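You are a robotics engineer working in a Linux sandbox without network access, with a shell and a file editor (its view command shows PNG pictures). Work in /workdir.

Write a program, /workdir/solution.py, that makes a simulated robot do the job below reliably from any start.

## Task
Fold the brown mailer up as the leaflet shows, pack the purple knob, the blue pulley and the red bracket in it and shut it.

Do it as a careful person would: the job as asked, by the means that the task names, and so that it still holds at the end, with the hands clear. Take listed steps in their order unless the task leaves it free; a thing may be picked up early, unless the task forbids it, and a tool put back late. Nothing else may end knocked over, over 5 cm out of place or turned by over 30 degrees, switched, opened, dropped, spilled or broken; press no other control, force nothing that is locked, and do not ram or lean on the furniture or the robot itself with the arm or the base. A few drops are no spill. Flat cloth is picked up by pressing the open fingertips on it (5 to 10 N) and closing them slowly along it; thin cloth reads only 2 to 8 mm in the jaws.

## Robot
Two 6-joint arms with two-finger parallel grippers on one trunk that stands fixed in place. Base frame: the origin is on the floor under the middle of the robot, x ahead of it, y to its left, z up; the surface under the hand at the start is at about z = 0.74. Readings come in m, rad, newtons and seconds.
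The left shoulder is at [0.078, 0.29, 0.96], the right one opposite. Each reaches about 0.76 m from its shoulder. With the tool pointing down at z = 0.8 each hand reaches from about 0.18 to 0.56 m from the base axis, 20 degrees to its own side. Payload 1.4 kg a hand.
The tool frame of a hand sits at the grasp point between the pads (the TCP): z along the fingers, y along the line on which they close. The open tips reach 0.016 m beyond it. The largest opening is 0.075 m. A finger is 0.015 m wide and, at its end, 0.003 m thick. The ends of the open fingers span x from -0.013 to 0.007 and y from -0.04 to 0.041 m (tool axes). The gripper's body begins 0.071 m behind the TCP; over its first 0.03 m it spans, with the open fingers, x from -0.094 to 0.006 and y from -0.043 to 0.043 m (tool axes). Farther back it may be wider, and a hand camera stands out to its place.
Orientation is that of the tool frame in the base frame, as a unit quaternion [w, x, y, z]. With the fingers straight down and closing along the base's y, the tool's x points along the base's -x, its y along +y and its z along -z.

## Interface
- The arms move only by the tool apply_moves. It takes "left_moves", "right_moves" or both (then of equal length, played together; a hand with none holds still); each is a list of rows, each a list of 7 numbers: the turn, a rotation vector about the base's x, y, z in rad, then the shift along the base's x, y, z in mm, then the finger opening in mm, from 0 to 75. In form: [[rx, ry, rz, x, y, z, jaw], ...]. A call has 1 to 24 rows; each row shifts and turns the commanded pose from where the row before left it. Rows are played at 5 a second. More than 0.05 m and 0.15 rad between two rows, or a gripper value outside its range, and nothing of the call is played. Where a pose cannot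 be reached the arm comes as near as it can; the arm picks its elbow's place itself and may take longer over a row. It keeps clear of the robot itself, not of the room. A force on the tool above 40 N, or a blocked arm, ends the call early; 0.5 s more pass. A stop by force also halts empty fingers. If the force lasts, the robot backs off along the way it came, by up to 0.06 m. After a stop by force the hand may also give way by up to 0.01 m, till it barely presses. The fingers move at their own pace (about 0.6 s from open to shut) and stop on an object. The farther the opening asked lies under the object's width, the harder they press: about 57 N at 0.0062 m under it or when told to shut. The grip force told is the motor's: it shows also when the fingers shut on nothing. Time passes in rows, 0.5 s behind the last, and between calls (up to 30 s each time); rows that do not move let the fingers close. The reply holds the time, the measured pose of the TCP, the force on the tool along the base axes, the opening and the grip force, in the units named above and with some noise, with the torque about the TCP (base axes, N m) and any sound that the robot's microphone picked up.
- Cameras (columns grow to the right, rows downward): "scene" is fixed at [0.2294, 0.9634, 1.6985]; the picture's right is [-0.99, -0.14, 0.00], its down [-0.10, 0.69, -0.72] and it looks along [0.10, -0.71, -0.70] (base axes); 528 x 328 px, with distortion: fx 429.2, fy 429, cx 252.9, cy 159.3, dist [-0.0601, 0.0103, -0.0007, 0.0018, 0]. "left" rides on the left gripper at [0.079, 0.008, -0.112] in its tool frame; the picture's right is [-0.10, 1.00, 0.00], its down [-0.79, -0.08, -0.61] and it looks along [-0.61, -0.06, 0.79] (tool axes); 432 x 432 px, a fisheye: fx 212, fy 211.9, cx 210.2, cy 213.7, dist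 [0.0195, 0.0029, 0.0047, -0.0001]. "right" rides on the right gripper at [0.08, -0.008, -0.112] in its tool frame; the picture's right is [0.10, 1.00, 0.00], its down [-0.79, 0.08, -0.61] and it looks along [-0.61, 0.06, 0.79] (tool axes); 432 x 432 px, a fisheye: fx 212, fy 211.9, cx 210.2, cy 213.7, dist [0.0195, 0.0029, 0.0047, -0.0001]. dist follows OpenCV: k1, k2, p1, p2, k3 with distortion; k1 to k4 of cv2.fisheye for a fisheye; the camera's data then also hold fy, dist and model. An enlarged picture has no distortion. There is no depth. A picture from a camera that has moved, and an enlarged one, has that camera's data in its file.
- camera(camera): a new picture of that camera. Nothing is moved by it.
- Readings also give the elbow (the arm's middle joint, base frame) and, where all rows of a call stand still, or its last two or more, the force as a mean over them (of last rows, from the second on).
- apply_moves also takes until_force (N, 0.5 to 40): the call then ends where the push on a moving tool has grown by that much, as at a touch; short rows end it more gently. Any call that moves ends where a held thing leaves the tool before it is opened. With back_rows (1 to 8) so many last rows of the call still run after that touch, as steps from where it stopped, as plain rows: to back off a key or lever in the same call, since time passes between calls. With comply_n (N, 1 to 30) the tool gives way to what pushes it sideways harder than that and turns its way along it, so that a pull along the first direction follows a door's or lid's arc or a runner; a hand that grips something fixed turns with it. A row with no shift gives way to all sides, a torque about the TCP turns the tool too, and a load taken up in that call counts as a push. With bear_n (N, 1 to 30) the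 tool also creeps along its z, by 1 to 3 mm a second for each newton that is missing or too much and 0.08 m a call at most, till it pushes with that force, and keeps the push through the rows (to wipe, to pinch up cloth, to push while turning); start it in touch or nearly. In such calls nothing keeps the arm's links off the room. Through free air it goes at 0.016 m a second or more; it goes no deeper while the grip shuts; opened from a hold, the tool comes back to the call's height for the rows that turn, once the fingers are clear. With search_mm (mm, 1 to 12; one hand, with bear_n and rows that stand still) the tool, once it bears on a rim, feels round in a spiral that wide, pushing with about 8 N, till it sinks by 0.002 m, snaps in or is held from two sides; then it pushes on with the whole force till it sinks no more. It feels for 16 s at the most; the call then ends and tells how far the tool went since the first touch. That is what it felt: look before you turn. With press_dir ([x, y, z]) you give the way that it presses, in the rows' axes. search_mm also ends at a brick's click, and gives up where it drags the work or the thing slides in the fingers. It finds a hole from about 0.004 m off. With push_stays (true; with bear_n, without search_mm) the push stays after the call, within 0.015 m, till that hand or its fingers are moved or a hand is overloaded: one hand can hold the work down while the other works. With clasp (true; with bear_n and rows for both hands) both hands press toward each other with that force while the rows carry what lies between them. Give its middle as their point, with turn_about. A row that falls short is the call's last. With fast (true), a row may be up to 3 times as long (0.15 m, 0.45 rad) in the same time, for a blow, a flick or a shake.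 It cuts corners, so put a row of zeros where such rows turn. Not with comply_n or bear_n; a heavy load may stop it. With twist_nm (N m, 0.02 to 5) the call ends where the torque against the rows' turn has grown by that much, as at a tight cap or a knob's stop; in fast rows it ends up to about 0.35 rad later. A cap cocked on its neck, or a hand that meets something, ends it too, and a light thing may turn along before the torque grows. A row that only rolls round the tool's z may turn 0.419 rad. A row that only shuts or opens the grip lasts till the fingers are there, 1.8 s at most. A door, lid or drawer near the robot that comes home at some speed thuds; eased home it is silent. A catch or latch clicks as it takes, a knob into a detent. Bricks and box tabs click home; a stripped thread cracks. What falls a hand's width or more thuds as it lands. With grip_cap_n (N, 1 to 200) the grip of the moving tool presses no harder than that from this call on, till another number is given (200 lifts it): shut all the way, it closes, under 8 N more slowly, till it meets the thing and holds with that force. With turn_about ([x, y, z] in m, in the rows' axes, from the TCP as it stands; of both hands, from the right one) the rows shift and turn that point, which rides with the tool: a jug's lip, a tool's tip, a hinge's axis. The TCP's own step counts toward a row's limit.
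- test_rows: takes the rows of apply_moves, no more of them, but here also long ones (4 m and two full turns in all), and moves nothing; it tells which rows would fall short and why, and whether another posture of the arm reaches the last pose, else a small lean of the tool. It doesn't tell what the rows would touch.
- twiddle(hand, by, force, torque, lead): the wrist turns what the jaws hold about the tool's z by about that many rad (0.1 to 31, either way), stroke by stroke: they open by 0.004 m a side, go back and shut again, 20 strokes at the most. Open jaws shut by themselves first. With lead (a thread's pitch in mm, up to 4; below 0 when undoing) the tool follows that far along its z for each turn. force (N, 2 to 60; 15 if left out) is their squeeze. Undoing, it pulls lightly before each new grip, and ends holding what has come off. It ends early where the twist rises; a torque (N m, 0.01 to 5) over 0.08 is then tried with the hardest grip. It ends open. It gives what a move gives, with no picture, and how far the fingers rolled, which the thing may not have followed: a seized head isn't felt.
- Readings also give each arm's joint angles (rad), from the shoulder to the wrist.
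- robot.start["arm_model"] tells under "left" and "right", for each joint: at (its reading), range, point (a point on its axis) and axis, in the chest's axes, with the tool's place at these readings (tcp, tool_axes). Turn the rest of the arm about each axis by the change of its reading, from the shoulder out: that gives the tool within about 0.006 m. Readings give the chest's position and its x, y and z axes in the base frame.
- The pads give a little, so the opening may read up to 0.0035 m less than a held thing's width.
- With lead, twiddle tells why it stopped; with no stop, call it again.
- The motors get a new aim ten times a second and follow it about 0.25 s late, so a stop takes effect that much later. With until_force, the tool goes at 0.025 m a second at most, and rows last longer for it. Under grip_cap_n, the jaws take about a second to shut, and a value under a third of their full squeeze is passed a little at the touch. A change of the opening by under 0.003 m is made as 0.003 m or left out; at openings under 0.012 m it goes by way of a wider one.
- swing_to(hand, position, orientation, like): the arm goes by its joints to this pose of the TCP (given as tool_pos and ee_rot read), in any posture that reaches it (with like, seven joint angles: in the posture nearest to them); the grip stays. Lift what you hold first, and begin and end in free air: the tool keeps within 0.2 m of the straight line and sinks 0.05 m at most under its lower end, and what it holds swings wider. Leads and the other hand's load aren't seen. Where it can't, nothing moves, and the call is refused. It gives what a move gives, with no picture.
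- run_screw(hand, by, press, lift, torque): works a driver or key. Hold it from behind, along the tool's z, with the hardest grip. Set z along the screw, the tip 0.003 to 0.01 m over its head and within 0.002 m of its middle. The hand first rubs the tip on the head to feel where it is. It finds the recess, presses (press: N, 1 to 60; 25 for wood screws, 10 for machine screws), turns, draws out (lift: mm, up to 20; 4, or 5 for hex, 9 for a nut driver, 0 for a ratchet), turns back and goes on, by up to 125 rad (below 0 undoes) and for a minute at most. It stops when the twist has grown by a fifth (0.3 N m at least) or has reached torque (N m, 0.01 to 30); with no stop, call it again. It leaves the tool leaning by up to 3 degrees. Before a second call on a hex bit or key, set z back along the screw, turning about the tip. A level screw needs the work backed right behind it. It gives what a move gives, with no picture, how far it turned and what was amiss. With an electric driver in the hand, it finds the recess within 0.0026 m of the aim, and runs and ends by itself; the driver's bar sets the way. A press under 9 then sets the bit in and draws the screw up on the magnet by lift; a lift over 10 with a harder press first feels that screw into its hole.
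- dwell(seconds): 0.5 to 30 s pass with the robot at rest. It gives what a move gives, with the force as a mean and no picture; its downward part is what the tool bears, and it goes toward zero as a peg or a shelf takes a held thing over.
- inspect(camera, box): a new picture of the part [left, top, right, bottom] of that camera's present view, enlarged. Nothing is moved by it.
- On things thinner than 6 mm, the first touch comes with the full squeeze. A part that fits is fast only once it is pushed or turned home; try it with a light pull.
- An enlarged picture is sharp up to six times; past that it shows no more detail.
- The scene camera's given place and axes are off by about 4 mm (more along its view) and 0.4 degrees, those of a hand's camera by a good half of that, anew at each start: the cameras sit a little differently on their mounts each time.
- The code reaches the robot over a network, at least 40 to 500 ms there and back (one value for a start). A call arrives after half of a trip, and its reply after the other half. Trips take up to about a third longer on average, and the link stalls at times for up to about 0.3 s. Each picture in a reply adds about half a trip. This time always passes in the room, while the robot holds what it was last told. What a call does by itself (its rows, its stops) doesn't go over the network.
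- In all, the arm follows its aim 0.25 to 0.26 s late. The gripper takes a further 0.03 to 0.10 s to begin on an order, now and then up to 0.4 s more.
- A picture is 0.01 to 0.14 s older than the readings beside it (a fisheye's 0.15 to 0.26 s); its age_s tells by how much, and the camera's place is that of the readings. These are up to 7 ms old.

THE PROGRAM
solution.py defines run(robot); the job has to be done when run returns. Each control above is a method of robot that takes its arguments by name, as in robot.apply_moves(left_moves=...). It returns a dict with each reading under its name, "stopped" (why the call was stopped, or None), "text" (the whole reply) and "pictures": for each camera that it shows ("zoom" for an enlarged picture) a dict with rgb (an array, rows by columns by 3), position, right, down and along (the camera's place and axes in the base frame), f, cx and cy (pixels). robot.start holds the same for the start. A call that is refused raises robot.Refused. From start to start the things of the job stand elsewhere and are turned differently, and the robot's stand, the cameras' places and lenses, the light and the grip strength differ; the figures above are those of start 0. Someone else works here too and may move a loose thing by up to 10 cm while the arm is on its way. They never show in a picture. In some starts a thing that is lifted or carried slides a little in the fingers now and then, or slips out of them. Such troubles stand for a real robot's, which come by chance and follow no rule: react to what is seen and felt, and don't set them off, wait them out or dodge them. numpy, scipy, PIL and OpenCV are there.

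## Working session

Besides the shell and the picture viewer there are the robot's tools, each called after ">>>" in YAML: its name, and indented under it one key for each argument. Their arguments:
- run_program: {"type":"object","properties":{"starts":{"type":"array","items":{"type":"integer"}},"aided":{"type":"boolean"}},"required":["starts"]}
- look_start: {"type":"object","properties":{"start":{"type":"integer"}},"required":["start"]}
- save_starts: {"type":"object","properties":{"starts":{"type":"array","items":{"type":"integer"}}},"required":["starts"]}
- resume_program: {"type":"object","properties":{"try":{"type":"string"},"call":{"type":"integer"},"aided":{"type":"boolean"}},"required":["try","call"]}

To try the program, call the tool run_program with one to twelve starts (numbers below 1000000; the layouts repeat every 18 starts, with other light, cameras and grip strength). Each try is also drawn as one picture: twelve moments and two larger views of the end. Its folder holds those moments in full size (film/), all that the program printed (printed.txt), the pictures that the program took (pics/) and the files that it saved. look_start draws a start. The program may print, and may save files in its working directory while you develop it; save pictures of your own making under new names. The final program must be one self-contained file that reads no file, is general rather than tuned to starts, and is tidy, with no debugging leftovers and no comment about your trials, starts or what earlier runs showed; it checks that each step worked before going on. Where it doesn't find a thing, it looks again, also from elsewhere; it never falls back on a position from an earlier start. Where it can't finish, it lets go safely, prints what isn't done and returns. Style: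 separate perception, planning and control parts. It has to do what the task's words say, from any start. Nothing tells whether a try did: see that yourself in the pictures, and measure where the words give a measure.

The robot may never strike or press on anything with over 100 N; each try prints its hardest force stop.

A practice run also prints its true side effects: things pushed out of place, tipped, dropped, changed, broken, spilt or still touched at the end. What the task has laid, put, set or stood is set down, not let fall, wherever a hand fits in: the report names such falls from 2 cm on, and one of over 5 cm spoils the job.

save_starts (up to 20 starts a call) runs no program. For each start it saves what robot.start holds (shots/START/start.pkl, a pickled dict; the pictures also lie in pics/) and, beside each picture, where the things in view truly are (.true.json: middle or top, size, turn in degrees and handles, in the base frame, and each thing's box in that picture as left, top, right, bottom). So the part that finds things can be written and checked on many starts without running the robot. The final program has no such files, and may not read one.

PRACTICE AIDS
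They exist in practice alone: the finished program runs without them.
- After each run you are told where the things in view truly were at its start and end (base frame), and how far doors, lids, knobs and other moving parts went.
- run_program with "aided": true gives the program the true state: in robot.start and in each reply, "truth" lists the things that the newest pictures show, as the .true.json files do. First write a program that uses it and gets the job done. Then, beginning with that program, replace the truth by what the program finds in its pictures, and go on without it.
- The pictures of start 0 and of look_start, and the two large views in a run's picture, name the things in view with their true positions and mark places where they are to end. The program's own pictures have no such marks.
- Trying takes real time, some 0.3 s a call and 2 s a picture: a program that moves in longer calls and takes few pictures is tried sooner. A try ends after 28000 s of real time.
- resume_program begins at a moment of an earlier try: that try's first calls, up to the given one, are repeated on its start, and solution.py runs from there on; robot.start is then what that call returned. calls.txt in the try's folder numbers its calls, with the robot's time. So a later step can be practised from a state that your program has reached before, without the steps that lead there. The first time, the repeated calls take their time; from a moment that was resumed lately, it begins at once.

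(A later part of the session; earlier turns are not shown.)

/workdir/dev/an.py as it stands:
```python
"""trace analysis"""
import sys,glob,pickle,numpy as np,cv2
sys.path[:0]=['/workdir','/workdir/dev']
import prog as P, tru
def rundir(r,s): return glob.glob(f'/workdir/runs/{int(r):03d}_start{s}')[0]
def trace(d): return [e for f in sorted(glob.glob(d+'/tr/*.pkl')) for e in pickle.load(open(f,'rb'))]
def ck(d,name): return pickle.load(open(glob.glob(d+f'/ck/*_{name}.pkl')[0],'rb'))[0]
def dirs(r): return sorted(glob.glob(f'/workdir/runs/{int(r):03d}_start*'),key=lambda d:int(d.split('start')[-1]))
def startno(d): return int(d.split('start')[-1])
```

```bash
cd /workdir
cat > dev/jumps.py <<'E'
"""things that moved with no hand near: jumps.py RUN..."""
import sys,glob,numpy as np
sys.path.insert(0,'/workdir/dev')
import an,tru; P=an.P
for run in sys.argv[1:]:
  for d in sorted(glob.glob(f'/workdir/runs/{int(run):03d}_start*')):
    last={}
    try: tr=an.trace(d)
    except Exception: continue
    for e in tr:
        if e['kind']=='note' and ('lost its' in e['text'] or 'been moved' in e['text'] or 'thud' in e['text']): print(d[-12:],e['call'],e['text'][:140])
        for t in e.get('truth') or []:
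            n=t['name']
            if n.startswith('brown mailer ') or 'centre' not in t: continue
            c=1000*np.array(t['centre'])
            tag=e.get('tag','raw').split(':')[0]
            if n in last and np.linalg.norm(c-last[n])>12 and tag not in('put_aside','pack','set_down','grip','bring_to_place','fold_front','fork_front','slide_by_wall','lift_flap'):
                print(d[-12:],e['call'],tag,n,tru.fmt(last[n]),'->',tru.fmt(c))
            last[n]=c
E
python3 dev/jumps.py 63 65 66 67; sed -n 125,180p src/6_bench.py; cat dev/dry2.py
```

```text
s/063_start0 68 raw spacer tube 356,-400,763 -> 356,-452,763
s/063_start0 68 making room spacer tube 356,-452,763 -> 356,-400,763
s/063_start0 68 making room spacer tube 356,-400,763 -> 356,-452,763
s/063_start0 157 get_under_flap brown mailer 395,-8,741 -> 393,-6,767
s/063_start0 161 get_under_flap brown mailer 392,-7,767 -> 397,-5,742
s/063_start0 189 take_front_wall brown mailer 396,-5,741 -> 384,-58,742
/063_start10 38 raw spacer tube 356,-402,763 -> 356,-350,763
/063_start10 66 raw spacer tube 356,-402,763 -> 356,-350,763
/063_start10 111 withdraw brown mailer 273,176,741 -> 222,190,741
/063_start13 1 raw spacer tube 456,-502,763 -> 456,-450,763
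/063_start13 2 raw spacer tube 456,-450,763 -> 456,-502,763
/063_start13 2 raw spacer tube 456,-502,763 -> 456,-450,763
/063_start13 155 get_under_flap brown mailer 404,-104,741 -> 405,-102,770
/063_start13 159 get_under_flap brown mailer 405,-102,770 -> 409,-102,742
/063_start13 200 withdraw brown mailer 411,-104,741 -> 425,-104,741
/063_start17 131 get_under_flap brown mailer 395,-95,741 -> 390,-96,767
/063_start17 135 get_under_flap brown mailer 390,-96,767 -> 396,-93,742
/063_start17 206 get_under_flap brown mailer 403,-101,741 -> 399,-102,768
/063_start17 210 get_under_flap brown mailer 399,-102,768 -> 401,-98,741
/063_start17 239 withdraw brown mailer 401,-99,742 -> 419,-97,741
s/063_start9 1 raw spacer tube 406,-452,763 -> 406,-400,763
s/063_start9 2 raw spacer tube 406,-400,763 -> 406,-452,763
s/063_start9 2 raw spacer tube 406,-452,763 -> 406,-400,763
s/063_start9 146 get_under_flap brown mailer 397,9,741 -> 396,8,768
s/063_start9 150 get_under_flap brown mailer 396,8,768 -> 400,9,742
s/063_start9 191 withdraw brown mailer 401,9,741 -> 415,10,741
s/063_start9 208 fold_ear brown mailer 414,13,741 -> 430,3,741
s/063_start9 221 get_under_flap brown mailer 430,3,741 -> 426,4,767
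s/063_start9 225 get_under_flap brown mailer 426,4,767 -> 426,4,741
s/063_start9 254 withdraw brown mailer 426,5,741 -> 445,7,741
s/065_start0 160 get_under_flap brown mailer 396,-17,742 -> 393,-15,767
s/065_start0 164 get_under_flap brown mailer 393,-15,767 -> 398,-13,742
s/065_start0 209 withdraw brown mailer 398,-14,742 -> 412,-13,741
s/065_start0 233 fold_ear brown mailer 412,-13,742 -> 420,-24,742
s/065_start0 241 get_under_flap brown mailer 419,-24,742 -> 415,-23,766
s/065_start0 245 get_under_flap brown mailer 415,-23,766 -> 417,-22,742
s/065_start0 278 withdraw brown mailer 417,-23,742 -> 435,-20,741
s/065_start1 158 get_under_flap brown mailer 399,5,742 -> 399,2,767
s/065_start1 162 get_under_flap brown mailer 399,4,767 -> 399,5,742
s/065_start1 239 get_under_flap brown mailer 407,14,742 -> 403,17,786
s/065_start1 243 get_under_flap brown mailer 403,17,786 -> 404,12,742
/065_start10 38 raw spacer tube 356,-402,763 -> 356,-350,763
/065_start10 66 raw spacer tube 356,-402,763 -> 356,-350,763
/065_start10 185 get_under_flap brown mailer 415,115,741 -> 413,115,767
/065_start10 189 get_under_flap brown mailer 412,115,767 -> 417,114,742
/065_start10 253 get_under_flap brown mailer 408,16,742 -> 409,12,756
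/065_start10 257 get_under_flap brown mailer 409,12,756 -> 409,15,744
/065_start12 148 get_under_flap brown mailer 411,-60,741 -> 408,-59,767
/065_start12 152 get_under_flap brown mailer 408,-59,767 -> 413,-57,743
/065_start12 197 withdraw brown mailer 413,-59,742 -> 428,-56,741
/065_start12 214 fold_ear brown mailer 428,-56,742 -> 448,-70,741
/065_start12 229 get_under_flap brown mailer 447,-69,741 -> 440,-67,766
/065_start12 233 get_under_flap brown mailer 440,-67,766 -> 440,-65,742
/065_start12 266 withdraw brown mailer 441,-66,742 -> 460,-64,741
/065_start13 1 raw spacer tube 456,-502,763 -> 456,-450,763
/065_start13 2 raw spacer tube 456,-450,763 -> 456,-502,763
/065_start13 2 raw spacer tube 456,-502,763 -> 456,-450,763
/065_start13 64 raw spacer tube 456,-502,763 -> 456,-450,763
/065_start13 64 raw spacer tube 456,-450,763 -> 456,-502,763
/065_start13 66 pick spacer tube 456,-502,763 -> 456,-450,763
/065_start13 76 raw spacer tube 456,-502,763 -> 456,-450,763
/065_start13 76 raw spacer tube 456,-450,763 -> 456,-502,763
/065_start13 76 making room spacer tube 456,-502,763 -> 456,-450,763
/065_start13 76 making room spacer tube 456,-450,763 -> 456,-502,763
/065_start13 124 withdraw brown mailer 375,21,741 -> 352,-1,742
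/065_start13 126 recover brown mailer 352,-1,742 -> 310,11,742
/065_start17 134 get_under_flap brown mailer 399,-98,741 -> 395,-98,768
/065_start17 138 get_under_flap brown mailer 395,-98,768 -> 400,-96,742
/065_start17 202 get_under_flap brown mailer 389,7,742 -> 389,11,755
/065_start17 269 get_under_flap brown mailer 395,20,741 -> 388,14,755
/065_start17 273 get_under_flap brown mailer 389,14,755 -> 391,12,741
s/065_start2 158 get_under_flap brown mailer 404,-25,741 -> 402,-26,768
s/065_start2 162 get_under_flap brown mailer 402,-26,768 -> 407,-28,743
s/065_start2 239 get_under_flap brown mailer 410,-17,742 -> 407,-13,788
s/065_start2 243 get_under_flap brown mailer 407,-13,787 -> 407,-17,742
s/065_start5 153 fold_ear brown mailer 402,-31,741 -> 397,-20,741
s/065_start5 161 get_under_flap brown mailer 397,-20,741 -> 395,-23,766
s/065_start5 165 get_under_flap brown mailer 395,-21,766 -> 398,-23,742
s/065_start5 229 get_under_flap brown mailer 395,-122,742 -> 397,-126,755
s/065_start5 233 get_under_flap brown mailer 397,-126,755 -> 401,-123,744
s/065_start6 158 get_under_flap brown mailer 401,76,741 -> 400,75,767
s/065_start6 162 get_under_flap brown mailer 400,75,767 -> 407,74,743
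s/065_start6 207 withdraw brown mailer 407,74,742 -> 420,73,741
s/065_start6 224 fold_ear brown mailer 425,71,742 -> 440,85,742
s/065_start6 239 get_under_flap brown mailer 440,85,742 -> 436,84,766
s/065_start6 243 get_under_flap brown mailer 436,84,766 -> 438,83,742
s/065_start6 276 withdraw brown mailer 438,83,742 -> 457,79,741
s/065_start9 1 raw spacer tube 406,-452,763 -> 406,-400,763
s/065_start9 2 raw spacer tube 406,-400,763 -> 406,-452,763
s/065_start9 2 raw spacer tube 406,-452,763 -> 406,-400,763
s/065_start9 149 get_under_flap brown mailer 402,9,741 -> 401,9,767
s/065_start9 153 get_under_flap brown mailer 401,9,767 -> 404,10,743
s/065_start9 217 get_under_flap brown mailer 391,75,741 -> 393,79,756
s/065_start9 221 get_under_flap brown mailer 393,79,756 -> 396,73,745
s/065_start9 533 shut brown mailer 386,34,741 -> 372,42,741
s/065_start9 533 shut purple knob 394,33,753 -> 382,42,753
s/065_start9 533 shut blue pulley 364,-11,753 -> 353,-2,753
s/065_start9 533 shut red bracket 376,83,753 -> 362,94,753
s/065_start9 542 shut brown mailer 368,45,741 -> 324,41,741
s/065_start9 542 shut purple knob 380,45,753 -> 334,41,753
s/065_start9 542 shut blue pulley 349,2,753 -> 303,-4,753
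s/065_start9 542 shut red bracket 361,99,753 -> 315,95,753
s/065_start9 544 shut brown mailer 324,41,741 -> 325,4,741
s/065_start9 544 shut purple knob 334,41,753 -> 336,2,753
s/065_start9 544 shut blue pulley 303,-4,753 -> 301,-39,753
s/065_start9 544 shut red bracket 315,95,753 -> 321,58,753
s/065_start9 562 shut brown mailer 325,4,741 -> 347,-6,741
s/065_start9 562 shut purple knob 336,2,753 -> 358,-7,753
s/065_start9 562 shut blue pulley 301,-39,753 -> 325,-50,753
s/065_start9 562 shut red bracket 321,58,753 -> 342,49,753
s/066_start0 68 raw spacer tube 356,-400,763 -> 356,-452,763
s/066_start0 68 making room spacer tube 356,-452,763 -> 356,-400,763
s/066_start0 68 making room spacer tube 356,-400,763 -> 356,-452,763
s/066_start0 178 withdraw brown mailer 404,-10,741 -> 417,-11,741
s/066_start0 254 withdraw brown mailer 425,-12,742 -> 438,-11,741
/066_start11 1 raw spacer tube 356,-500,763 -> 356,-552,763
/066_start11 2 raw spacer tube 356,-552,763 -> 356,-500,763
/066_start11 2 raw spacer tube 356,-500,763 -> 356,-552,763
/066_start11 57 raw spacer tube 356,-552,763 -> 356,-500,763
/066_start11 66 raw spacer tube 356,-552,763 -> 356,-500,763
/066_start11 66 raw spacer tube 356,-500,763 -> 356,-552,763
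/066_start11 66 making room spacer tube 356,-552,763 -> 356,-500,763
/066_start11 66 making room spacer tube 356,-500,763 -> 356,-552,763
/066_start11 173 withdraw brown mailer 413,-99,742 -> 433,-96,741
/066_start11 206 withdraw brown mailer 442,-99,742 -> 457,-96,741
/066_start13 1 raw spacer tube 456,-502,763 -> 456,-450,763
/066_start13 2 raw spacer tube 456,-450,763 -> 456,-502,763
/066_start13 2 raw spacer tube 456,-502,763 -> 456,-450,763
/066_start13 64 raw spacer tube 456,-502,763 -> 456,-450,763
/066_start13 64 raw spacer tube 456,-450,763 -> 456,-502,763
/066_start13 66 pick spacer tube 456,-502,763 -> 456,-450,763
/066_start13 88 pick spacer tube 456,-450,763 -> 456,-502,763
/066_start13 89 raw spacer tube 456,-502,763 -> 456,-450,763
/066_start13 89 raw spacer tube 456,-450,763 -> 456,-502,763
/066_start13 98 raw spacer tube 456,-502,763 -> 456,-450,763
/066_start13 98 raw spacer tube 456,-450,763 -> 456,-502,763
/066_start13 98 making room spacer tube 456,-502,763 -> 456,-450,763
/066_start13 98 making room spacer tube 456,-450,763 -> 456,-502,763
/066_start13 412 pick spacer tube 456,-502,763 -> 456,-450,763
/066_start14 54 raw spacer tube 406,-452,763 -> 406,-400,763
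/066_start14 54 raw spacer tube 406,-400,763 -> 406,-452,763
/066_start14 56 pick spacer tube 406,-452,763 -> 406,-400,763
/066_start15 74 raw spacer tube 570,-66,763 -> 607,-103,763
/066_start15 74 raw spacer tube 607,-103,763 -> 570,-66,763
/066_start15 74 making room spacer tube 570,-66,763 -> 607,-103,763
/066_start15 74 making room spacer tube 607,-103,763 -> 570,-66,763
/066_start15 96 withdraw brown mailer 247,254,743 -> 181,265,741
/066_start15 128 withdraw brown mailer 423,145,770 -> 407,168,742
/066_start16 66 raw spacer tube 356,-452,763 -> 356,-400,763
/066_start16 66 raw spacer tube 356,-400,763 -> 356,-452,763
/066_start16 66 making room spacer tube 356,-452,763 -> 356,-400,763
/066_start16 66 making room spacer tube 356,-400,763 -> 356,-452,763
/066_start16 176 withdraw brown mailer 408,-6,742 -> 430,-4,741
/066_start16 209 withdraw brown mailer 438,-7,741 -> 452,-4,741
/066_start27 164 withdraw brown mailer 406,-10,741 -> 420,-13,741
/066_start27 206 withdraw brown mailer 430,-16,742 -> 444,-18,741
s/066_start3 161 withdraw brown mailer 412,26,741 -> 427,24,741
s/066_start3 194 withdraw brown mailer 435,23,742 -> 451,24,741
s/066_start5 176 withdraw brown mailer 411,-31,742 -> 428,-33,741
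s/066_start5 209 withdraw brown mailer 434,-30,742 -> 449,-29,741
s/066_start7 66 raw spacer tube 356,-552,763 -> 356,-500,763
s/066_start7 176 withdraw brown mailer 413,-103,742 -> 425,-102,741
s/066_start7 209 withdraw brown mailer 435,-104,742 -> 448,-102,742
s/066_start8 141 fold_ear brown mailer 395,27,741 -> 388,39,742
s/066_start8 307 seat_tabs brown mailer 393,-84,742 -> 386,-52,763
s/066_start8 309 withdraw brown mailer 386,-52,763 -> 388,-57,752
s/066_start8 311 withdraw brown mailer 388,-57,752 -> 389,-72,741
/067_start18 214 withdraw brown mailer 392,-1,742 -> 416,-5,741
/067_start18 269 withdraw brown mailer 416,-7,742 -> 436,-9,741
/067_start18 334 withdraw brown mailer 438,-5,742 -> 456,-8,741
/067_start22 199 withdraw brown mailer 398,27,742 -> 419,29,741
/067_start22 267 withdraw brown mailer 405,25,742 -> 426,26,741
/067_start23 214 withdraw brown mailer 406,-29,742 -> 429,-28,741
/067_start23 225 take_front_wall brown mailer 429,-28,741 -> 423,-58,742
/067_start23 282 withdraw brown mailer 420,-60,742 -> 440,-69,741
/067_start24 398 search_part spacer tube 406,-400,763 -> 406,-452,763
/067_start24 399 raw spacer tube 406,-452,763 -> 406,-400,763
/067_start24 399 raw spacer tube 406,-400,763 -> 406,-452,763
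/067_start24 400 raw spacer tube 406,-452,763 -> 406,-400,763
/067_start24 400 raw spacer tube 406,-400,763 -> 406,-452,763
/067_start24 402 withdraw spacer tube 406,-452,763 -> 406,-400,763
/067_start24 402 withdraw spacer tube 406,-400,763 -> 406,-452,763
/067_start25 381 hold_lid red bracket 357,-6,761 -> 345,1,759
/067_start26 153 fold_ear brown mailer 403,24,741 -> 396,43,742
/067_start29 84 withdraw spacer tube 356,-500,763 -> 356,-552,763
/067_start29 89 recover spacer tube 356,-552,763 -> 356,-500,763
/067_start29 89 recover spacer tube 356,-500,763 -> 356,-552,763
/067_start29 370 withdraw spacer tube 356,-552,763 -> 356,-500,763
/067_start29 394 withdraw red bracket 603,-499,750 -> 590,-484,750
/067_start29 394 withdraw spool pinion 426,-396,774 -> 415,-391,774
/067_start30 366 recover brown mailer 375,-19,741 -> 352,-30,741
/067_start30 366 recover purple knob 381,-22,753 -> 357,-36,753
/067_start30 366 recover blue pulley 358,-60,753 -> 325,-68,753
/067_start33 74 raw spacer tube 570,-66,763 -> 607,-103,763
/067_start33 74 raw spacer tube 607,-103,763 -> 570,-66,763
/067_start33 76 pick spacer tube 570,-66,763 -> 607,-103,763
/067_start33 86 raw spacer tube 570,-66,763 -> 607,-103,763
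/067_start33 86 raw spacer tube 607,-103,763 -> 570,-66,763
/067_start33 86 making room spacer tube 570,-66,763 -> 607,-103,763
/067_start33 86 making room spacer tube 607,-103,763 -> 570,-66,763
/067_start33 354 pick spacer tube 570,-66,763 -> 606,-103,763
/067_start33 354 pick spacer tube 606,-103,763 -> 570,-66,763
/067_start33 355 raw spacer tube 570,-66,763 -> 606,-103,763
/067_start33 355 raw spacer tube 606,-103,763 -> 570,-66,763
/067_start34 54 raw spacer tube 356,-452,763 -> 356,-400,763
/067_start34 54 raw spacer tube 356,-400,763 -> 356,-452,763
/067_start34 59 pick spacer tube 356,-452,763 -> 356,-400,763
/067_start34 59 pick spacer tube 356,-400,763 -> 356,-452,763
/067_start34 61 withdraw spacer tube 356,-452,763 -> 356,-400,763
                    picture.pose = bench.box.pose @ inverse(seen.pose) @ picture.pose
                    misses[hand] = hand.learn(picture.pose)
                    self.pictures.append(picture)
        for hand in bench.hands:
            if len(misses.get(hand, [])) > 4 and misses[hand].max() > 6:
                misses[hand] = hand.arm.forget_worst()
            if len(misses.get(hand, [])) < 4 or misses[hand].max() > 6:
                raise Setback("the pictures of the flat mailer disagree")
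        for picture in self.pictures:
            bench.mat.mark_bare_mat(picture)
        for polygon in OUTLINE.polygons(bench.box):
            bench.mat.mark_hull(polygon, grow=1)

    def sight_blank(self, picture, spans):
        """The flat mailer where a hand's picture shows it, or None."""
        for searched in (False, True):
            guess = search_box([picture], self.bench.box, spans, (30, 30, 16)) if searched else self.bench.box
            sighting = fit_box([picture], guess, UNCALIBRATED, reaches=self.FIRST_REACHES)
            if sighting.hits >= 75 and sighting.agreement >= 0.72:
                return sighting.box
        return None

    def find_blank(self):
        """The scene camera places the mailer best, where a hand's camera bears it out."""
        bench, spans = self.bench, (150, 300, 48)
        bench.box = Box(on_table(325, 50))
        scene = bench.driver.scene_picture()
        from_scene = fit_box([scene], search_box([scene], bench.box, spans, (30, 30, 16)), reaches=(12, 8, 5, 3, 3))
        from_hand = next(filter(None, (self.sight_blank(bench.driver.picture(hand), spans) for hand in bench.hands)), None)
        if convincing(from_scene) and (not from_hand or np.linalg.norm((from_hand.pose - from_scene.box.pose)[:3, 3]) < 70):
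            bench.box = Box(laid_flat(from_scene.box.pose))
        elif from_hand:
            bench.box = Box(laid_flat(from_hand.pose))
        else:
            raise Setback("the flat mailer is not in sight")

    def find_parts(self):
        for part in PARTS:
            pose, overlap = find_part(self.pictures, part)
            self.bench.parts[part.name] = pose if overlap > 0.55 else self.search_part(part)
            self.bench.mat.mark_hull(transform(self.bench.parts[part.name], part.hull), grow=2)

    def search_part(self, part):
        """Looks over the table from one place after another."""
        bench = self.bench
        for x, y, yaw in ((330, 230, 0), (330, 330, 40), (300, 200, -50), (260, 330, 70)):
            bench.move({hand: [Reach(hand, on_table(0, 0)).pose(make_pose(attitude(yaw), (x, y, 250)), 75, step=40)]
                        for hand in bench.hands})
            pose, overlap = find_part([bench.driver.picture(hand) for hand in bench.hands], part)
            if overlap > 0.55:
                return pose
        raise Setback(f"the {part.name} is not in sight")


"""kinematic dry run of prog.py's steps with clearances"""
import sys,os,pickle,importlib,numpy as np,cv2
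sys.path[:0]=['/workdir','/workdir/dev']
import prog as P, fast, tru
from geo import app,inv
ROOM={0:(0,0),1:(0,-100),2:(50,-150),3:(100,-50),4:(0,-50),5:(50,-150),6:(50,0),7:(0,-100),8:(0,-50),9:(50,0),10:(0,50),11:(0,-100),12:(0,-50),13:(100,-50),14:(50,0),16:(0,0),17:(50,-100)}
def room(s): return P.shift(*ROOM[s]) if s in ROOM else P.make_pose(P.rot_z(45),(0,0,0))@P.shift(50,-50)
SAMP={k:fast._samples(v.outline) for k,v in P.PANELS.items()}
LAB=np.concatenate([[k]*len(v) for k,v in SAMP.items()])
def cloud(box): return np.concatenate([app(box.panel(k),v) for k,v in SAMP.items()])
def allowed(tag,h):
    f=tag.split(':')[0]; a=['floor']; own=lambda *k:[h.own(x) for x in k]
    if h.hold: a+={'wing':own('wing'),'front wall':['front'],'side wall':own('inner','outer','top'),'lid':['lid']+own('wing')}.get(h.hold.thing,[])
    if f in('pry_wing','pinch_raised_wing'): a+=own('wing')+['lid']
    if f in('fork_front','fold_front','take_front_wall'): a+=['front']+own('wing')
    if f in('lift_flap','seat_tabs','roll','lock','take_side_wall','fold_first','slide_by_wall'): a+=own('inner','outer','top')
    if f in('hold_lid','bend_wing','nudge_back','bend_flaps'): a+=own('wing')+['lid']
    if f in('bend_tuck','shut'): a+=['lid','tuck']
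    return a
class Robot:
    def __init__(s,start): s.start=pickle.load(open(f'/workdir/shots/{start}/start.pkl','rb'))
class DryDriver(P.Driver):
    def move(s,aims,wait=0,grip=200):
        s.paths=paths=s._paths(aims,wait); s.orders={}
        for h,path in paths.items():
            s.orders[h]=o=h.orders(path); h.aim,h.order=path[-1],o[-1]; h.joints=h.order.joints; h.width=max(h.aim.jaw,40 if h.hold and h.hold.thing in s.partnames else 8.4)
        s.rows+=len(path)+5; s.clicks+=1
    rows=0; partnames=[p.name for p in P.PARTS]
    def dwell(s,t): s.rows+=5*t
    def restate(s,h): pass
class DryBench(P.Bench):
    def __init__(s,start,quiet=False,stride=2):
        super().__init__(Robot(start)); s.driver=DryDriver(s.driver.robot); s.hands=s.driver.hands; s.start=start; s.quiet=quiet; s.stride=stride
        t=tru.start_truth(start); s.box=P.Box(tru.flat_box(P,t['brown mailer'])); s.pics=0; s.low=[]; s.worst={}; s.tag=''; s.frames=[]; s.lines=[]
        for p in P.PARTS: q=t[p.name]; s.parts[p.name]=P.on_table(1000*q['centre'][0],1000*q['centre'][1],q['yaw']+135)
    def look(s,hands,spread=P.ON_TABLE): s.pics+=len(hands); return []
    def confirm_hold(s,hand,thing,widths): hand.hold=P.Hold(thing,0,None); hand.width=40 if thing in s.parts else hand.width
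    def move(s,aims,wait=0,pose=None,grip=200,**folds):
        f=sys._getframe(1)
        while f.f_code.co_name in('move','bend','release','look_out'): f=f.f_back
        tag=f'{f.f_code.co_name}:{f.f_lineno}'; before=s.box; super().move(aims,wait,pose,grip,**folds); after=s.box
        if s.stride is None: return
        paths,orders=s.driver.paths,s.driver.orders; n=len(next(iter(paths.values()))); m={}; R=inv(room(s.start))
        for i in sorted(set(range(0,n-wait,s.stride))|{n-1}):
            w=min(1,(i+1)/(n-wait)); box=P.Box(P.blend(before.pose,after.pose,w),{k:before[k]+w*(after[k]-before[k]) for k in after.folds})
            Q=cloud(box); HS=[]; rep={}
            for h in s.hands:
                q,jaw=(orders[h][i].joints,paths[h][i].jaw) if h in paths else (h.order.joints,h.aim.jaw); T=h.arm.tool(q); jaw=max(jaw,40) if h.hold and h.hold.thing in s.parts else jaw; H=fast.Hand(h.name,T,jaw); H.pts=pts=H.points(); HS.append(H); c=h.name[0]
                if h not in paths and pose is None and not folds: continue
                rep[c+'.joint']=H.margin()
                if h in paths: rep[c+'.lean']=6-np.degrees(np.linalg.norm(P.turn_between(T,paths[h][i].pose)))-(0 if rep[c+'.joint']<4 else -9)
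                for k,d in H.parts(Q).items():
                    if k in('f+','f-'): d=np.where(np.isin(LAB,allowed(tag,h)),99,d)
                    j=d.argmin(); rep[f'{c}.{k}/{LAB[j]}']=d[j]-1.4+(10 if k in('f+','f-') else 0)
                Z=app(inv(T),pts)[:,2]; rep[c+'.tbl']=pts[Z<-25,2].min()-740
                rep[c+'.plat']=np.hypot(np.maximum(pts[:,0]-160,0),np.maximum(pts[:,2]-850,0)).min()-25
                r=app(R,pts); rep[c+'.driver']=fast.sd_cyl(r,(490,440,740),(490,440,875),18).min(); rep[c+'.gear']=fast.sd_box(r,(335,450),(-480,-278),(740,823)).min()
                for nm,M in s.parts.items():
                    if not(h.hold and h.hold.thing==nm) and tag.split(':')[0] not in('grip','set_down','put_aside'): rep[c+'.'+nm[0]+'part']=np.maximum(np.linalg.norm(pts[:,:2]-M[:2,3],axis=1)-26,pts[:,2]-760).min()
                s.low.append((tag,h.name,box.pose,pts[pts[:,2]<740+140]))
            for k,d in HS[0].parts(HS[1].pts).items(): rep['hh.'+k]=d.min()-4
            s.low.append((tag,'card',box.pose,Q[Q[:,2]<740+30]))
            r=app(R,Q); rep['card.gear']=fast.sd_box(r,(335,450),(-480,-278),(740,823)).min(); rep['card.plat']=np.hypot(np.maximum(Q[:,0]-160,0),np.maximum(787-Q[:,2],0)).min()
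            for k,v in rep.items():
                if v<m.get(k,(1e9,))[0]: m[k]=(v,i)
            if tag in os.environ.get('V','').split(',') and i==n-1: s.render(tag,box,HS)
        best={}
        for k,(v,i) in sorted(m.items(),key=lambda t:t[1][0]):
            g=k[:2]+k.split('/')[-1] if '/' in k else k[:2] if k[:2]=='hh' else k
            if v<(12 if k[:2]=='hh' else 3.5 if 'joint' in k else 3 if 'lean' in k else 7) and g not in best:
                best[g]=f'{k}:{v:.0f}@{i}'; kk=(tag,g)
                if v<s.worst.get(kk,(1e9,))[0]: s.worst[kk]=(v,k)
        if best:
            s.lines.append(f'{tag} n{n} '+' '.join(best.values()))
            if not s.quiet: print(s.lines[-1])
    def render(s,tag,box,HS,views=((180,5),(270,5),(180,89)),size=400):
        ims=[]; I=inv(P.laid_flat(box.pose))
        for az,el in views:
            V=np.array([[0,1,0],[0,0,-1],[-1,0,0]])@P.rot_y(el)@P.rot_z(-az); im=np.full((size,size,3),255,np.uint8); sc=size/640
            pr=lambda X:(app(I,X)-[0,0,130 if el<45 else 0])@V.T*sc+[size/2,size/2,0]
            Qs=[pr(L) for L in P.OUTLINE.polygons(box)]
            for Q in Qs: cv2.fillPoly(im,[np.int32(Q[:,:2])],(170,205,230))
            for Q in Qs: cv2.polylines(im,[np.int32(Q[:,:2])],True,(30,60,110),1)
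            for H in HS:
                for p in pr(H.pts): cv2.circle(im,(int(p[0]),int(p[1])),0,(0,0,200) if H.h=='left' else (200,0,0),1)
            cv2.putText(im,tag,(4,16),0,0.5,(0,0,0),1); ims.append(im)
        s.frames.append(np.hstack(ims)); cv2.imwrite('/workdir/view/a.png',np.vstack(s.frames))
def ready(b):
    x,y=b.box.pose[:2,3]; c=P.on_table(max(330,x+30),np.clip(y,-60,100)); st=b.stride; b.stride=None
    b.move({h:[P.Reach(h,c).pose(P.make_pose(P.TOOL_DOWN,(0,170,210)),75,step=40)] for h in b.hands}); b.stride=st

def dryjob(s,quiet=True,stride=3):
    """the job on a surveyed bench"""
    real=pickle.load(open('/workdir/dev/benches.pkl','rb'))[s]; b=DryBench(s,quiet,stride); b.mat=real.mat; ready(b)
    j=P.Job.__new__(P.Job); j.bench=b; j.done=1
    P.Porter.sight=lambda self,part,hand,within:self.bench.parts[part.name]
    grip0=P.Porter.grip
    return j
```

```bash
cd /workdir; python3 dev/pt.py 67 23 212 258 F,B,L | cut -c1-220; python3 dev/pt.py 67 22 197 226 F,B,L | cut -c1-220;  python3 dev/pt.py 67 18 212 228 F,B,L | cut -c1-220
```

```text
212 303s withdraw:1398 T(406,-29,-5) d[9,4,0,0,0,-2] F92/79 B87 L-0 oR43/90 tR41/75 iR64/105 feR89 be-9 beR84/90 |R e3,6,-2 r2 w46.2
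214 306s withdraw:1398 T(429,-28,-3) d[32,6,0,0,0,-1] F53/79 B84/87 L-0 |L e-1,2,-2 r0 w30.0
216 309s recover:2231 T(429,-28,-4) d[32,6,0,0,0,-1] F53/79 B84/87 L-0 |L e-1,2,-4 r1 w30.0 |R e2,4,-5 r1 w46.2
220 311s LOOK recover:2231 T(429,-28,-4) d[35,3,0,0,0,-2] F53/118 B84/68 L-0/8 wR1/-7 oR43/69 tR41/130 iR64/89 feR89/78 be-9/-24 beR84/30 fit 267 0.75
222 314s hold_mailer:1835 T(429,-28,-4) d[35,3,0,0,0,-2] F53/118 B84/68 L-0/8 |R e2,1,-4 r0 w46.2
223 314s LOOK hold_mailer:1835 T(429,-28,-4) d[34,1,0,0,0,-3] F53/118 B84/68 L-0/9 wR1/-8 oR43/69 tR41/130 iR64/89 feR89/78 be-9/-25 beR84/30 fit 116 0.64
225 319s take_front_wall:1900 T(423,-58,-12) d[29,-29,0,0,0,-12] F53/118 B84/68 L1/9 |L e23,-5,7 r5 w39.0
227 321s take_front_wall:1901 T(422,-61,-13) d[28,-32,0,0,0,-12] F53/118 B82/68 L1/9 w-3/0 |L e40,-3,-6 r10 w0.0
   # 227 SETBACK Setback('the left hand missed the front wall: it closed to 0.0 mm')
229 323s withdraw:1398 T(422,-61,-13) d[28,-32,0,0,0,-12] F53/118 B85/68 L1/9 w-0 |L e2,1,0 r0 w30.4 |R e1,1,4 r1 w58.0
231 326s recover:2231 T(422,-61,-13) d[28,-32,0,0,0,-12] F53/90 B85/68 L1/9 |L e-1,1,-1 r0 w30.4 |R e-2,-1,-4 r1 w58.0
233 326s LOOK recover:2231 T(422,-61,-13) d[23,3,0,0,0,-2] F53/72 B85/68 L1/17 tR40/81 iR63/88 feR89/76 be-9/-18 beR84/10 fit 285 0.83
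235 330s hold_mailer:1835 T(422,-61,-13) d[23,3,0,0,0,-2] F53/72 B85/68 L1/17 |R e0,-1,0 r0 w58.0
236 330s LOOK hold_mailer:1835 T(422,-61,-13) d[20,4,0,0,0,-2] F53/69 B85/70 L1/15 oR43/48 tR40/81 iR63/88 feR89/76 be-9/-18 beR84/10 fit 110 0.79
238 334s take_front_wall:1900 T(422,-61,-13) d[20,4,0,0,0,-2] F53/69 B85/70 L1/15 |L e2,-3,0 r0 w40.4
240 336s take_front_wall:1901 T(420,-62,-13) d[18,2,0,0,0,-2] F66 B82/70 L0/15 |L e5,-3,3 r1 w2.5
242 338s hold_mailer:1840 T(419,-62,-13) d[17,2,0,0,0,-3] F90 B82/70 L0/15 |L e4,1,4 r1 w2.5
244 344s nudge_back:1860 T(419,-62,-13) d[17,2,0,0,0,-2] F90 B82/70 L0/15 |L e4,0,4 r1 w2.5 |R e1,-1,2 r0 w0.0
246 346s nudge_back:1861 T(419,-62,-13) d[17,2,0,0,0,-2] F90 B92/85 L4/0 beR88/10 |L e4,0,4 r1 w2.5 |R e-4,-1,-3 r1 w0.0
248 348s nudge_back:1862 T(419,-62,-13) d[17,2,0,0,0,-2] F90 B88 L1 |L e4,0,4 r1 w2.5 |R e-1,-2,0 r0 w0.0
250 351s square_walls:1869 T(419,-62,-13) d[17,2,0,0,0,-3] F90 B88 L1 |L e4,0,4 r1 w2.5 |R e-1,-1,0 r0 w0.0
251 351s LOOK square_walls:1869 T(419,-62,-13) d[8,4,0,0,0,-2] F90 B88 L1 tR40/81 iR63/88 feR89/76 be-9/-16 beR88/9 fit 155 0.90
255 358s raise_curled_flap:1777 T(420,-62,-13) d[9,4,0,0,0,-2] F90 B88 L1 oR90 |L e4,0,4 r1 w2.5 |R e2,3,4 r1 w74.4
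257 360s roll:1790 T(420,-61,-13) d[9,5,0,0,0,-2] F90 B88 L2 tR58/90 iR93/60 |L e4,1,4 r1 w2.5 |R e1,4,3 r0 w29.8
197 288s withdraw:1398 T(398,27,-1) d[1,8,0,0,0,0] F92/80 B85/90 L1 wR14/9 oR41/90 tR38/75 iR64/105 feR90 be-12 beR81/90 |R e4,4,-3 r2 w46.3
199 291s withdraw:1398 T(419,29,-1) d[23,10,0,0,0,1] F53/80 B84/90 L-0 |L e1,2,-1 r0 w29.9
201 294s recover:2231 T(419,29,-1) d[23,10,0,0,0,1] F53/80 B83/90 L0 |L e-2,2,-4 r1 w29.9 |R e3,7,-3 r1 w46.3
205 296s LOOK recover:2231 T(419,29,-1) d[27,9,0,0,0,1] F53/83 B83/71 L0/5 wR14/4 oR41/48 tR38/63 iR64/89 be-12/-32 beR81/28 fit 244 0.65
207 300s hold_mailer:1835 T(419,29,-1) d[27,9,0,0,0,1] F53/83 B83/71 L0/5 |R e-1,-1,0 r0 w46.3
208 300s LOOK hold_mailer:1835 T(419,29,-1) d[28,5,0,0,0,0] F53/82 B83/71 L0/5 wR14/4 oR41/47 tR38/63 iR64/89 be-12/-33 beR81/28 fit 115 0.67
210 304s take_front_wall:1900 T(419,29,-1) d[28,4,0,0,0,0] F53/82 B83/71 L0/5 |L e0,-1,-2 r0 w41.1
212 306s take_front_wall:1901 T(419,27,2) d[28,2,0,0,0,2] F71/82 B83/71 L0/5 |L e13,-6,7 r3 w4.4
   # 212 SETBACK Setback('the left hand missed the front wall: it closed to 4.4 mm')
214 309s withdraw:1398 T(421,28,1) d[30,3,0,0,0,1] F53/82 B83/71 L0/5 |L e-1,0,1 r0 w30.2 |R e2,-2,4 r1 w58.2
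216 311s recover:2231 T(421,27,1) d[30,3,0,0,0,1] F53/82 B83/71 L0/5 |L e0,1,2 r0 w30.2 |R e-1,-1,-3 r1 w58.2
218 311s LOOK recover:2231 T(421,27,1) d[27,7,0,0,0,0] F53/82 B83/72 L0/4 wR14/4 tR38/48 iR64/89 be-12/-32 beR81/32 fit 283 0.70
220 315s hold_mailer:1835 T(421,27,1) d[27,7,0,0,0,0] F53/82 B83/72 L0/4 |R e0,-1,-2 r1 w58.2
221 315s LOOK hold_mailer:1835 T(421,27,1) d[26,9,0,0,0,0] F53/82 B83/72 L0/4 wR14/5 tR38/48 iR64/89 be-12/-32 beR81/33 fit 128 0.69
223 319s take_front_wall:1900 T(421,27,1) d[26,9,0,0,0,0] F53/82 B83/72 L0/4 |L e-5,3,-5 r1 w38.2
225 321s take_front_wall:1901 T(416,25,4) d[21,7,0,0,0,2] F74/82 B82/72 L0/4 |L e9,-2,3 r2 w3.9
212 366s withdraw:1398 T(392,-1,2) d[-7,1,0,0,0,0] F92/81 B87 L-0 w3 o45/90 t44/75 i63/105 fe89 be84/90 beR-10 |L e0,-4,-5 r1 w46.2
214 369s withdraw:1398 T(416,-5,-0) d[17,-3,0,0,0,-2] F53/81 B85 L-0 |R e0,-1,0 r0 w30.2
216 373s recover:2231 T(416,-5,-0) d[17,-3,0,0,0,-2] F53/81 B85 L0 |L e0,-3,-5 r1 w46.2 |R e-1,-2,-2 r0 w30.2
220 375s LOOK recover:2231 T(416,-5,-0) d[-9,-1,0,0,0,0] F53 B85 L0 t44/68 i63/89 be84/90 fit 257 0.88
222 380s hold_mailer:1835 T(416,-5,-0) d[-9,-1,0,0,0,0] F53 B85 L0 |L e-1,0,-2 r1 w46.2
223 380s LOOK hold_mailer:1835 T(416,-5,-0) d[-9,-1,0,0,0,0] F53 B85 L0 t44/68 i63/89 be84/90 fit 118 0.87
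225 385s take_front_wall:1900 T(416,-5,-0) d[-9,-1,0,0,0,0] F53 B85 L0 |R e1,1,0 r0 w40.3
227 388s take_front_wall:1901 T(416,-6,-0) d[-9,-3,0,0,0,0] F54 B84 L0 |R e-2,2,-3 r1 w2.5
```

```bash
cd /workdir; cat dev/relook.py; cat dev/lk.py; sed -n 95,270p src/3_perception.py
```

```text
"""refit recorded looks with the present code: relook.py RUN:START ... ; prints those that miss a crease by >T"""
import sys,os,time; sys.path.insert(0,'/workdir/dev')
import an,tru,pt,lk,numpy as np; P=an.P
from multiprocessing import Pool
T=float(os.environ.get('T',12))
def one(a):
    r,s=map(int,a.split(':')); out=[]; n=0; t0=time.time()
    for e,pics,tb in lk.looks(an.rundir(r,s)):
        if not e['fit'] or tb is None: continue
        g=P.Box(*e['guess']); sp,fs=e['fit'][2:]; n+=1
        if sp==P.ON_TABLE: g=g.placed(P.laid_flat(g.pose))
        cr=[k for k in P.PANELS if k in fs]; un=[k for k in cr if fs[k]>5 or os.environ.get('ALL')]
        S=P.refit_box(pics,g,sp,cr,un); old=P.Box(*e['box'])
        bad=[f"{pt.SHORT[k]} true{tb[k]:.0f} new{S.box[k]:.0f} old{old[k]:.0f}" for k in cr if max(abs(tb[k]-S.box[k]),abs(tb[k]-old[k]))>T]
        if bad or not P.convincing(S): out.append(f"{a}:{e['call']} {e['tag']} d[{tru.fmt(tru.diff(P,tb,S.box))}] {S.hits} {S.agreement:.2f} "+'; '.join(bad))
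    return out,n,time.time()-t0
if __name__=='__main__':
    R=Pool(2).map(one,sys.argv[1:])
    for o,n,t in R:
        for l in o: print(l)
    print('looks',sum(r[1] for r in R),'s/look',sum(r[2] for r in R)/sum(r[1] for r in R))
"""overlay of looks: lk.py RUN:START:CALL ... (yellow = belief, magenta = truth put in the belief's frame)"""
import sys; sys.path.insert(0,'/workdir/dev')
import an,tru,pt,numpy as np; P=an.P
def looks(d):
    raws=[]
    for e,m,tb in pt.truths(d):
        if e['kind']=='raw': raws.append(e)
        elif e['kind']=='look':
            pics=[P.Picture(r['data'],e['hands'][n]['camera']) for n,r in zip(e['eyes'],raws[-len(e['eyes']):])]
            yield e,pics,tb
if __name__=='__main__':
    ims=[]
    for a in sys.argv[1:]:
        r,s,c=map(int,a.split(':'))
        for e,pics,tb in looks(an.rundir(r,s)):
            if e['call']==c:
                bel=P.Box(*e['box'])
                for p in pics: ims.append(tru.overlay(P,p,[bel],2,a)[400:864,150:750])
    tru.sheet(ims,min(len(ims),3))
        mask = cv2.erode(mask, cv2.getStructuringElement(cv2.MORPH_CROSS, (3, 3)))
        contours, _ = cv2.findContours(mask, cv2.RETR_EXTERNAL, cv2.CHAIN_APPROX_SIMPLE)
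        hulls = [cv2.convexHull(contour).reshape(-1, 2).astype(np.float32) for contour in contours]
        return [hull for hull in hulls if cv2.contourArea(hull) > 15]


class Outline:
    """Points along the edges of the mailer's panels, for matching it with pictures."""

    def __init__(self, spacing=7, loop_spacing=30):
        points, normals, owners, self.loops = [], [], [], {}
        for index, (name, panel) in enumerate(PANELS.items()):
            loop = []
            for start, end in zip(panel.outline, np.roll(panel.outline, -1, 0)):
                length, along = np.linalg.norm(end - start), unit(end - start)
                loop += list(np.linspace(start, end, int(length / loop_spacing) + 2)[:-1])
                count = int(round((length - 3) / spacing)) if length > 8 else 0
                for distance in 1.5 + (length - 3) * (np.arange(count) + 0.5) / max(count, 1):
                    points.append([*(start + along * distance), CARD / 2])
                    normals.append([along[1], -along[0], 0])
                    owners.append(index)
            self.loops[name] = np.c_[loop, np.full(len(loop), CARD / 2)]
        self.points, self.normals, self.owners = np.array(points), np.array(normals), np.array(owners)

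    def polygons(self, box):
        return [transform(box.panel(name), loop) for name, loop in self.loops.items()]

    def edges(self, box):
        """The points, their outward directions and their panels' normals in the base frame."""
        frames = np.array([box.panel(name) for name in PANELS])[self.owners]
        turned = [np.einsum("nij,nj->ni", frames[:, :3, :3], local) for local in (self.points, self.normals)]
        return turned[0] + frames[:, :3, 3], turned[1], frames[:, :3, 2]


OUTLINE = Outline()

# Spreads of a box's pose: shifts along, then turns about the base's x, y and z.
ON_TABLE = (12, 12, 1, 0.6, 0.6, 5)
SLIGHTLY_RAISED = (15, 15, 5, 3, 4, 6)
IN_THE_AIR = (20, 20, 15, 8, 8, 8)
UNCALIBRATED = (80, 80, 60, 10, 10, 15)

Sighting = namedtuple("Sighting", "box hits agreement")


def match_edges(picture, box, reach):
    """Looks across the box's silhouette for the border between card and background.

    Returns the points' indices, their places, the pixels found, the directions of search and
    for how many other points the picture plainly shows no border.
    """
    points, outward, faces = OUTLINE.edges(box)
    pixels = picture.project(points)
    along = unit(picture.project(points + np.cross(faces, outward)) - pixels)
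    across = np.stack([along[:, 1], -along[:, 0]], 1)
    across *= np.sign(np.sum(across * (picture.project(points + outward) - pixels), 1))[:, None]
    outer_face = np.sign(np.sum(across * (picture.project(points + faces) - pixels), 1))
    points = points + faces * outer_face[:, None] * CARD / 2
    pixels = picture.project(points)

    def strip(image, offsets, chosen=slice(None)):
        return picture.sample(image, pixels[chosen, None] + across[chosen, None] * offsets[None, :, None])

    in_view = np.all((pixels > 4) & (pixels < np.array(picture.hue.shape[::-1]) - 5), 1)
    rim = np.flatnonzero(in_view & ~strip(picture.cover(OUTLINE.polygons(box)), np.array([2.5, 4.5, 7])).any(1))
    if not len(rim):
        return rim, points[rim], pixels[rim], across[rim], 0
    margin = 16
    offsets = np.arange(-2 * reach - margin, 2 * reach + margin + 1) / 2
    card, background, rgb = (strip(image, offsets, rim) for image in (picture.card, picture.background, picture.rgb))

    def window(profile, first, last):
        return np.stack([profile[:, margin + k:profile.shape[1] - margin + k] for k in range(first, last + 1)])

    contrast = np.linalg.norm(window(rgb, 2, 2)[0] - window(rgb, -2, -2)[0], axis=-1)
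    inside = (window(card, -16, -3).max(0) > 0.6) & (window(background, -9, -4).mean(0) < 0.35)
    outside = window(background, 4, 9).mean(0) > 0.55
    offsets = offsets[margin:-margin]
    merit = contrast * inside * outside * np.exp(-0.5 * (offsets / reach) ** 2)
    best, rows = np.clip(merit.argmax(1), 1, len(offsets) - 2), np.arange(len(rim))
    before, peak, after = (contrast[rows, best + k] for k in (-1, 0, 1))
    offset = offsets[best] + 0.5 * np.clip(0.5 * (before - after) / np.minimum(before - 2 * peak + after, -1e-6), -1, 1)
    hit = merit[rows, best] > 6
    plain = np.maximum(card.mean(1), background.mean(1)) > 0.85
    chosen = rim[hit]
    return chosen, points[chosen], pixels[chosen] + across[chosen] * offset[hit, None], across[chosen], np.sum(plain & ~hit)


def fit_box(pictures, guess, pose_spread=ON_TABLE, fold_spreads=None, reaches=(24, 16, 11, 7, 5, 3, 3)):
    """Fits the box's pose and the named creases to its silhouettes, starting from a guess."""
    fold_spreads = fold_spreads or {}
    spreads = np.r_[pose_spread, list(fold_spreads.values())]
    moves = {crease: np.array([crease in lineage(name) for name in PANELS]) for crease in fold_spreads}
    change, box, hits, misses = np.zeros(len(spreads)), guess, 0, 0
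    for reach in reaches:
        rows, errors, misses = [np.zeros((0, len(spreads)))], [np.zeros(0)], 0
        for picture in pictures:
            chosen, points, found, across, missed = match_edges(picture, box, reach)
            pixels = picture.project(points)
            slope = np.stack([np.sum(across * (picture.project(points + step) - pixels), 1) for step in np.eye(3)], 1)
            columns = [slope, np.radians(np.cross(points - box.pose[:3, 3], slope))]
            for crease, moved in moves.items():
                frame, panel = box.panel(crease), PANELS[crease]
                swing = np.cross(frame[:3, :3] @ panel.axis, points - transform(frame, panel.hinge))
                columns.append(np.radians(np.sum(swing * slope, 1) * moved[OUTLINE.owners[chosen]])[:, None])
            rows.append(np.hstack(columns))
            errors.append(np.sum(across * (found - pixels), 1))
            misses += missed
        rows, errors, step = np.vstack(rows), np.concatenate(errors), np.zeros(len(spreads))
        noise = 1.5 + 0.5 * reach
        for round_ in range(4):
            weights = 1 / (1 + ((errors - rows @ step) / ((0.25 if round_ else 1) * reach)) ** 2) / noise ** 2
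            step = np.linalg.solve(rows.T @ (rows * weights[:, None]) + np.diag(spreads ** -2.0),
                                   rows.T @ (weights * errors) - change / spreads ** 2)
        change = change + step
        pose = make_pose(rotation(np.radians(step[3:6])) @ box.pose[:3, :3], box.pose[:3, 3] + step[:3])
        box = Box(pose, {**box.folds, **{crease: box[crease] + angle for crease, angle in zip(moves, step[6:])}})
        hits = np.sum(np.abs(errors - rows @ step) < 2)
        misses += len(errors) - hits
    return Sighting(box, int(hits), hits / max(hits + misses, 1))


def card_score(pictures, polygons):
    """How much more card than background these polygons cover, in blocks of 4 by 4 pixels."""
    return sum(float(np.sum(picture.evidence * picture.cover(polygons, 0.25))) for picture in pictures)


def search_box(pictures, guess, spans, steps):
    """Tries a grid of shifts and turns on the table; returns the box that covers the most card."""
    polygons = OUTLINE.polygons(guess)
    grids = [np.arange(-(span // step), span // step + 1) * step for span, step in zip(spans, steps)]
    motions = [shift(x, y) @ turn_about(guess.pose[:3, 3], (0, 0, 1), yaw) for x, y, yaw in itertools.product(*grids)]
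    best = max(motions, key=lambda motion: card_score(pictures, [transform(motion, loop) for loop in polygons]))
    return guess.placed(best @ guess.pose)


def convincing(sighting, hits=45):
    return sighting.hits >= hits and sighting.agreement >= 0.62


def scan_folds(pictures, box, creases):
    """Swings one crease after another through its range, and keeps the angles that plainly cover more card."""
    def score(option):
        return card_score(pictures, OUTLINE.polygons(option))

    for _ in range(3):
        before = box
        for crease in creases:
            best = max((box.folded(**{crease: angle}) for angle in range(-40 if "ear" in crease else 0, 151, 10)), key=score)
            if score(best) > score(box) + PLAINLY_MORE * len(pictures):
                box = best
        if box is before:
            break
    return box


def refit_box(pictures, guess, pose_spread, creases, unsure):
    """Fits the box round a guess from several starts; on the table, the unsure creases may have any angle."""
    fold_spreads = {crease: 12 if crease in unsure else 5 for crease in creases}
    free = unsure if pose_spread == ON_TABLE else []

    def best(starts):
        return max((fit_box(pictures, start, pose_spread, fold_spreads) for start in starts),
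                   key=lambda sighting: sighting.hits * sighting.agreement)

    steps = [sign * spread * axis for spread, axis in zip(pose_spread, np.eye(3)) if spread > 5 for sign in (1, -1)]
    starts = [guess] + [guess.placed(shift(*step) @ guess.pose) for step in steps]
    starts += [guess.folded(**{crease: guess[crease] + angle}) for crease in unsure for angle in (12, -12)]
    sighting = best(starts + [scan_folds(pictures, guess, free)])
    for _ in range(2):
        if not convincing(sighting):
            guess = scan_folds(pictures, search_box(pictures, guess, (120, 120, 30), (20, 20, 10)), free)
            sighting = best([sighting.box, guess])
    scanned = scan_folds(pictures, sighting.box, free)
    return sighting if scanned is sighting.box else best([scanned])
```

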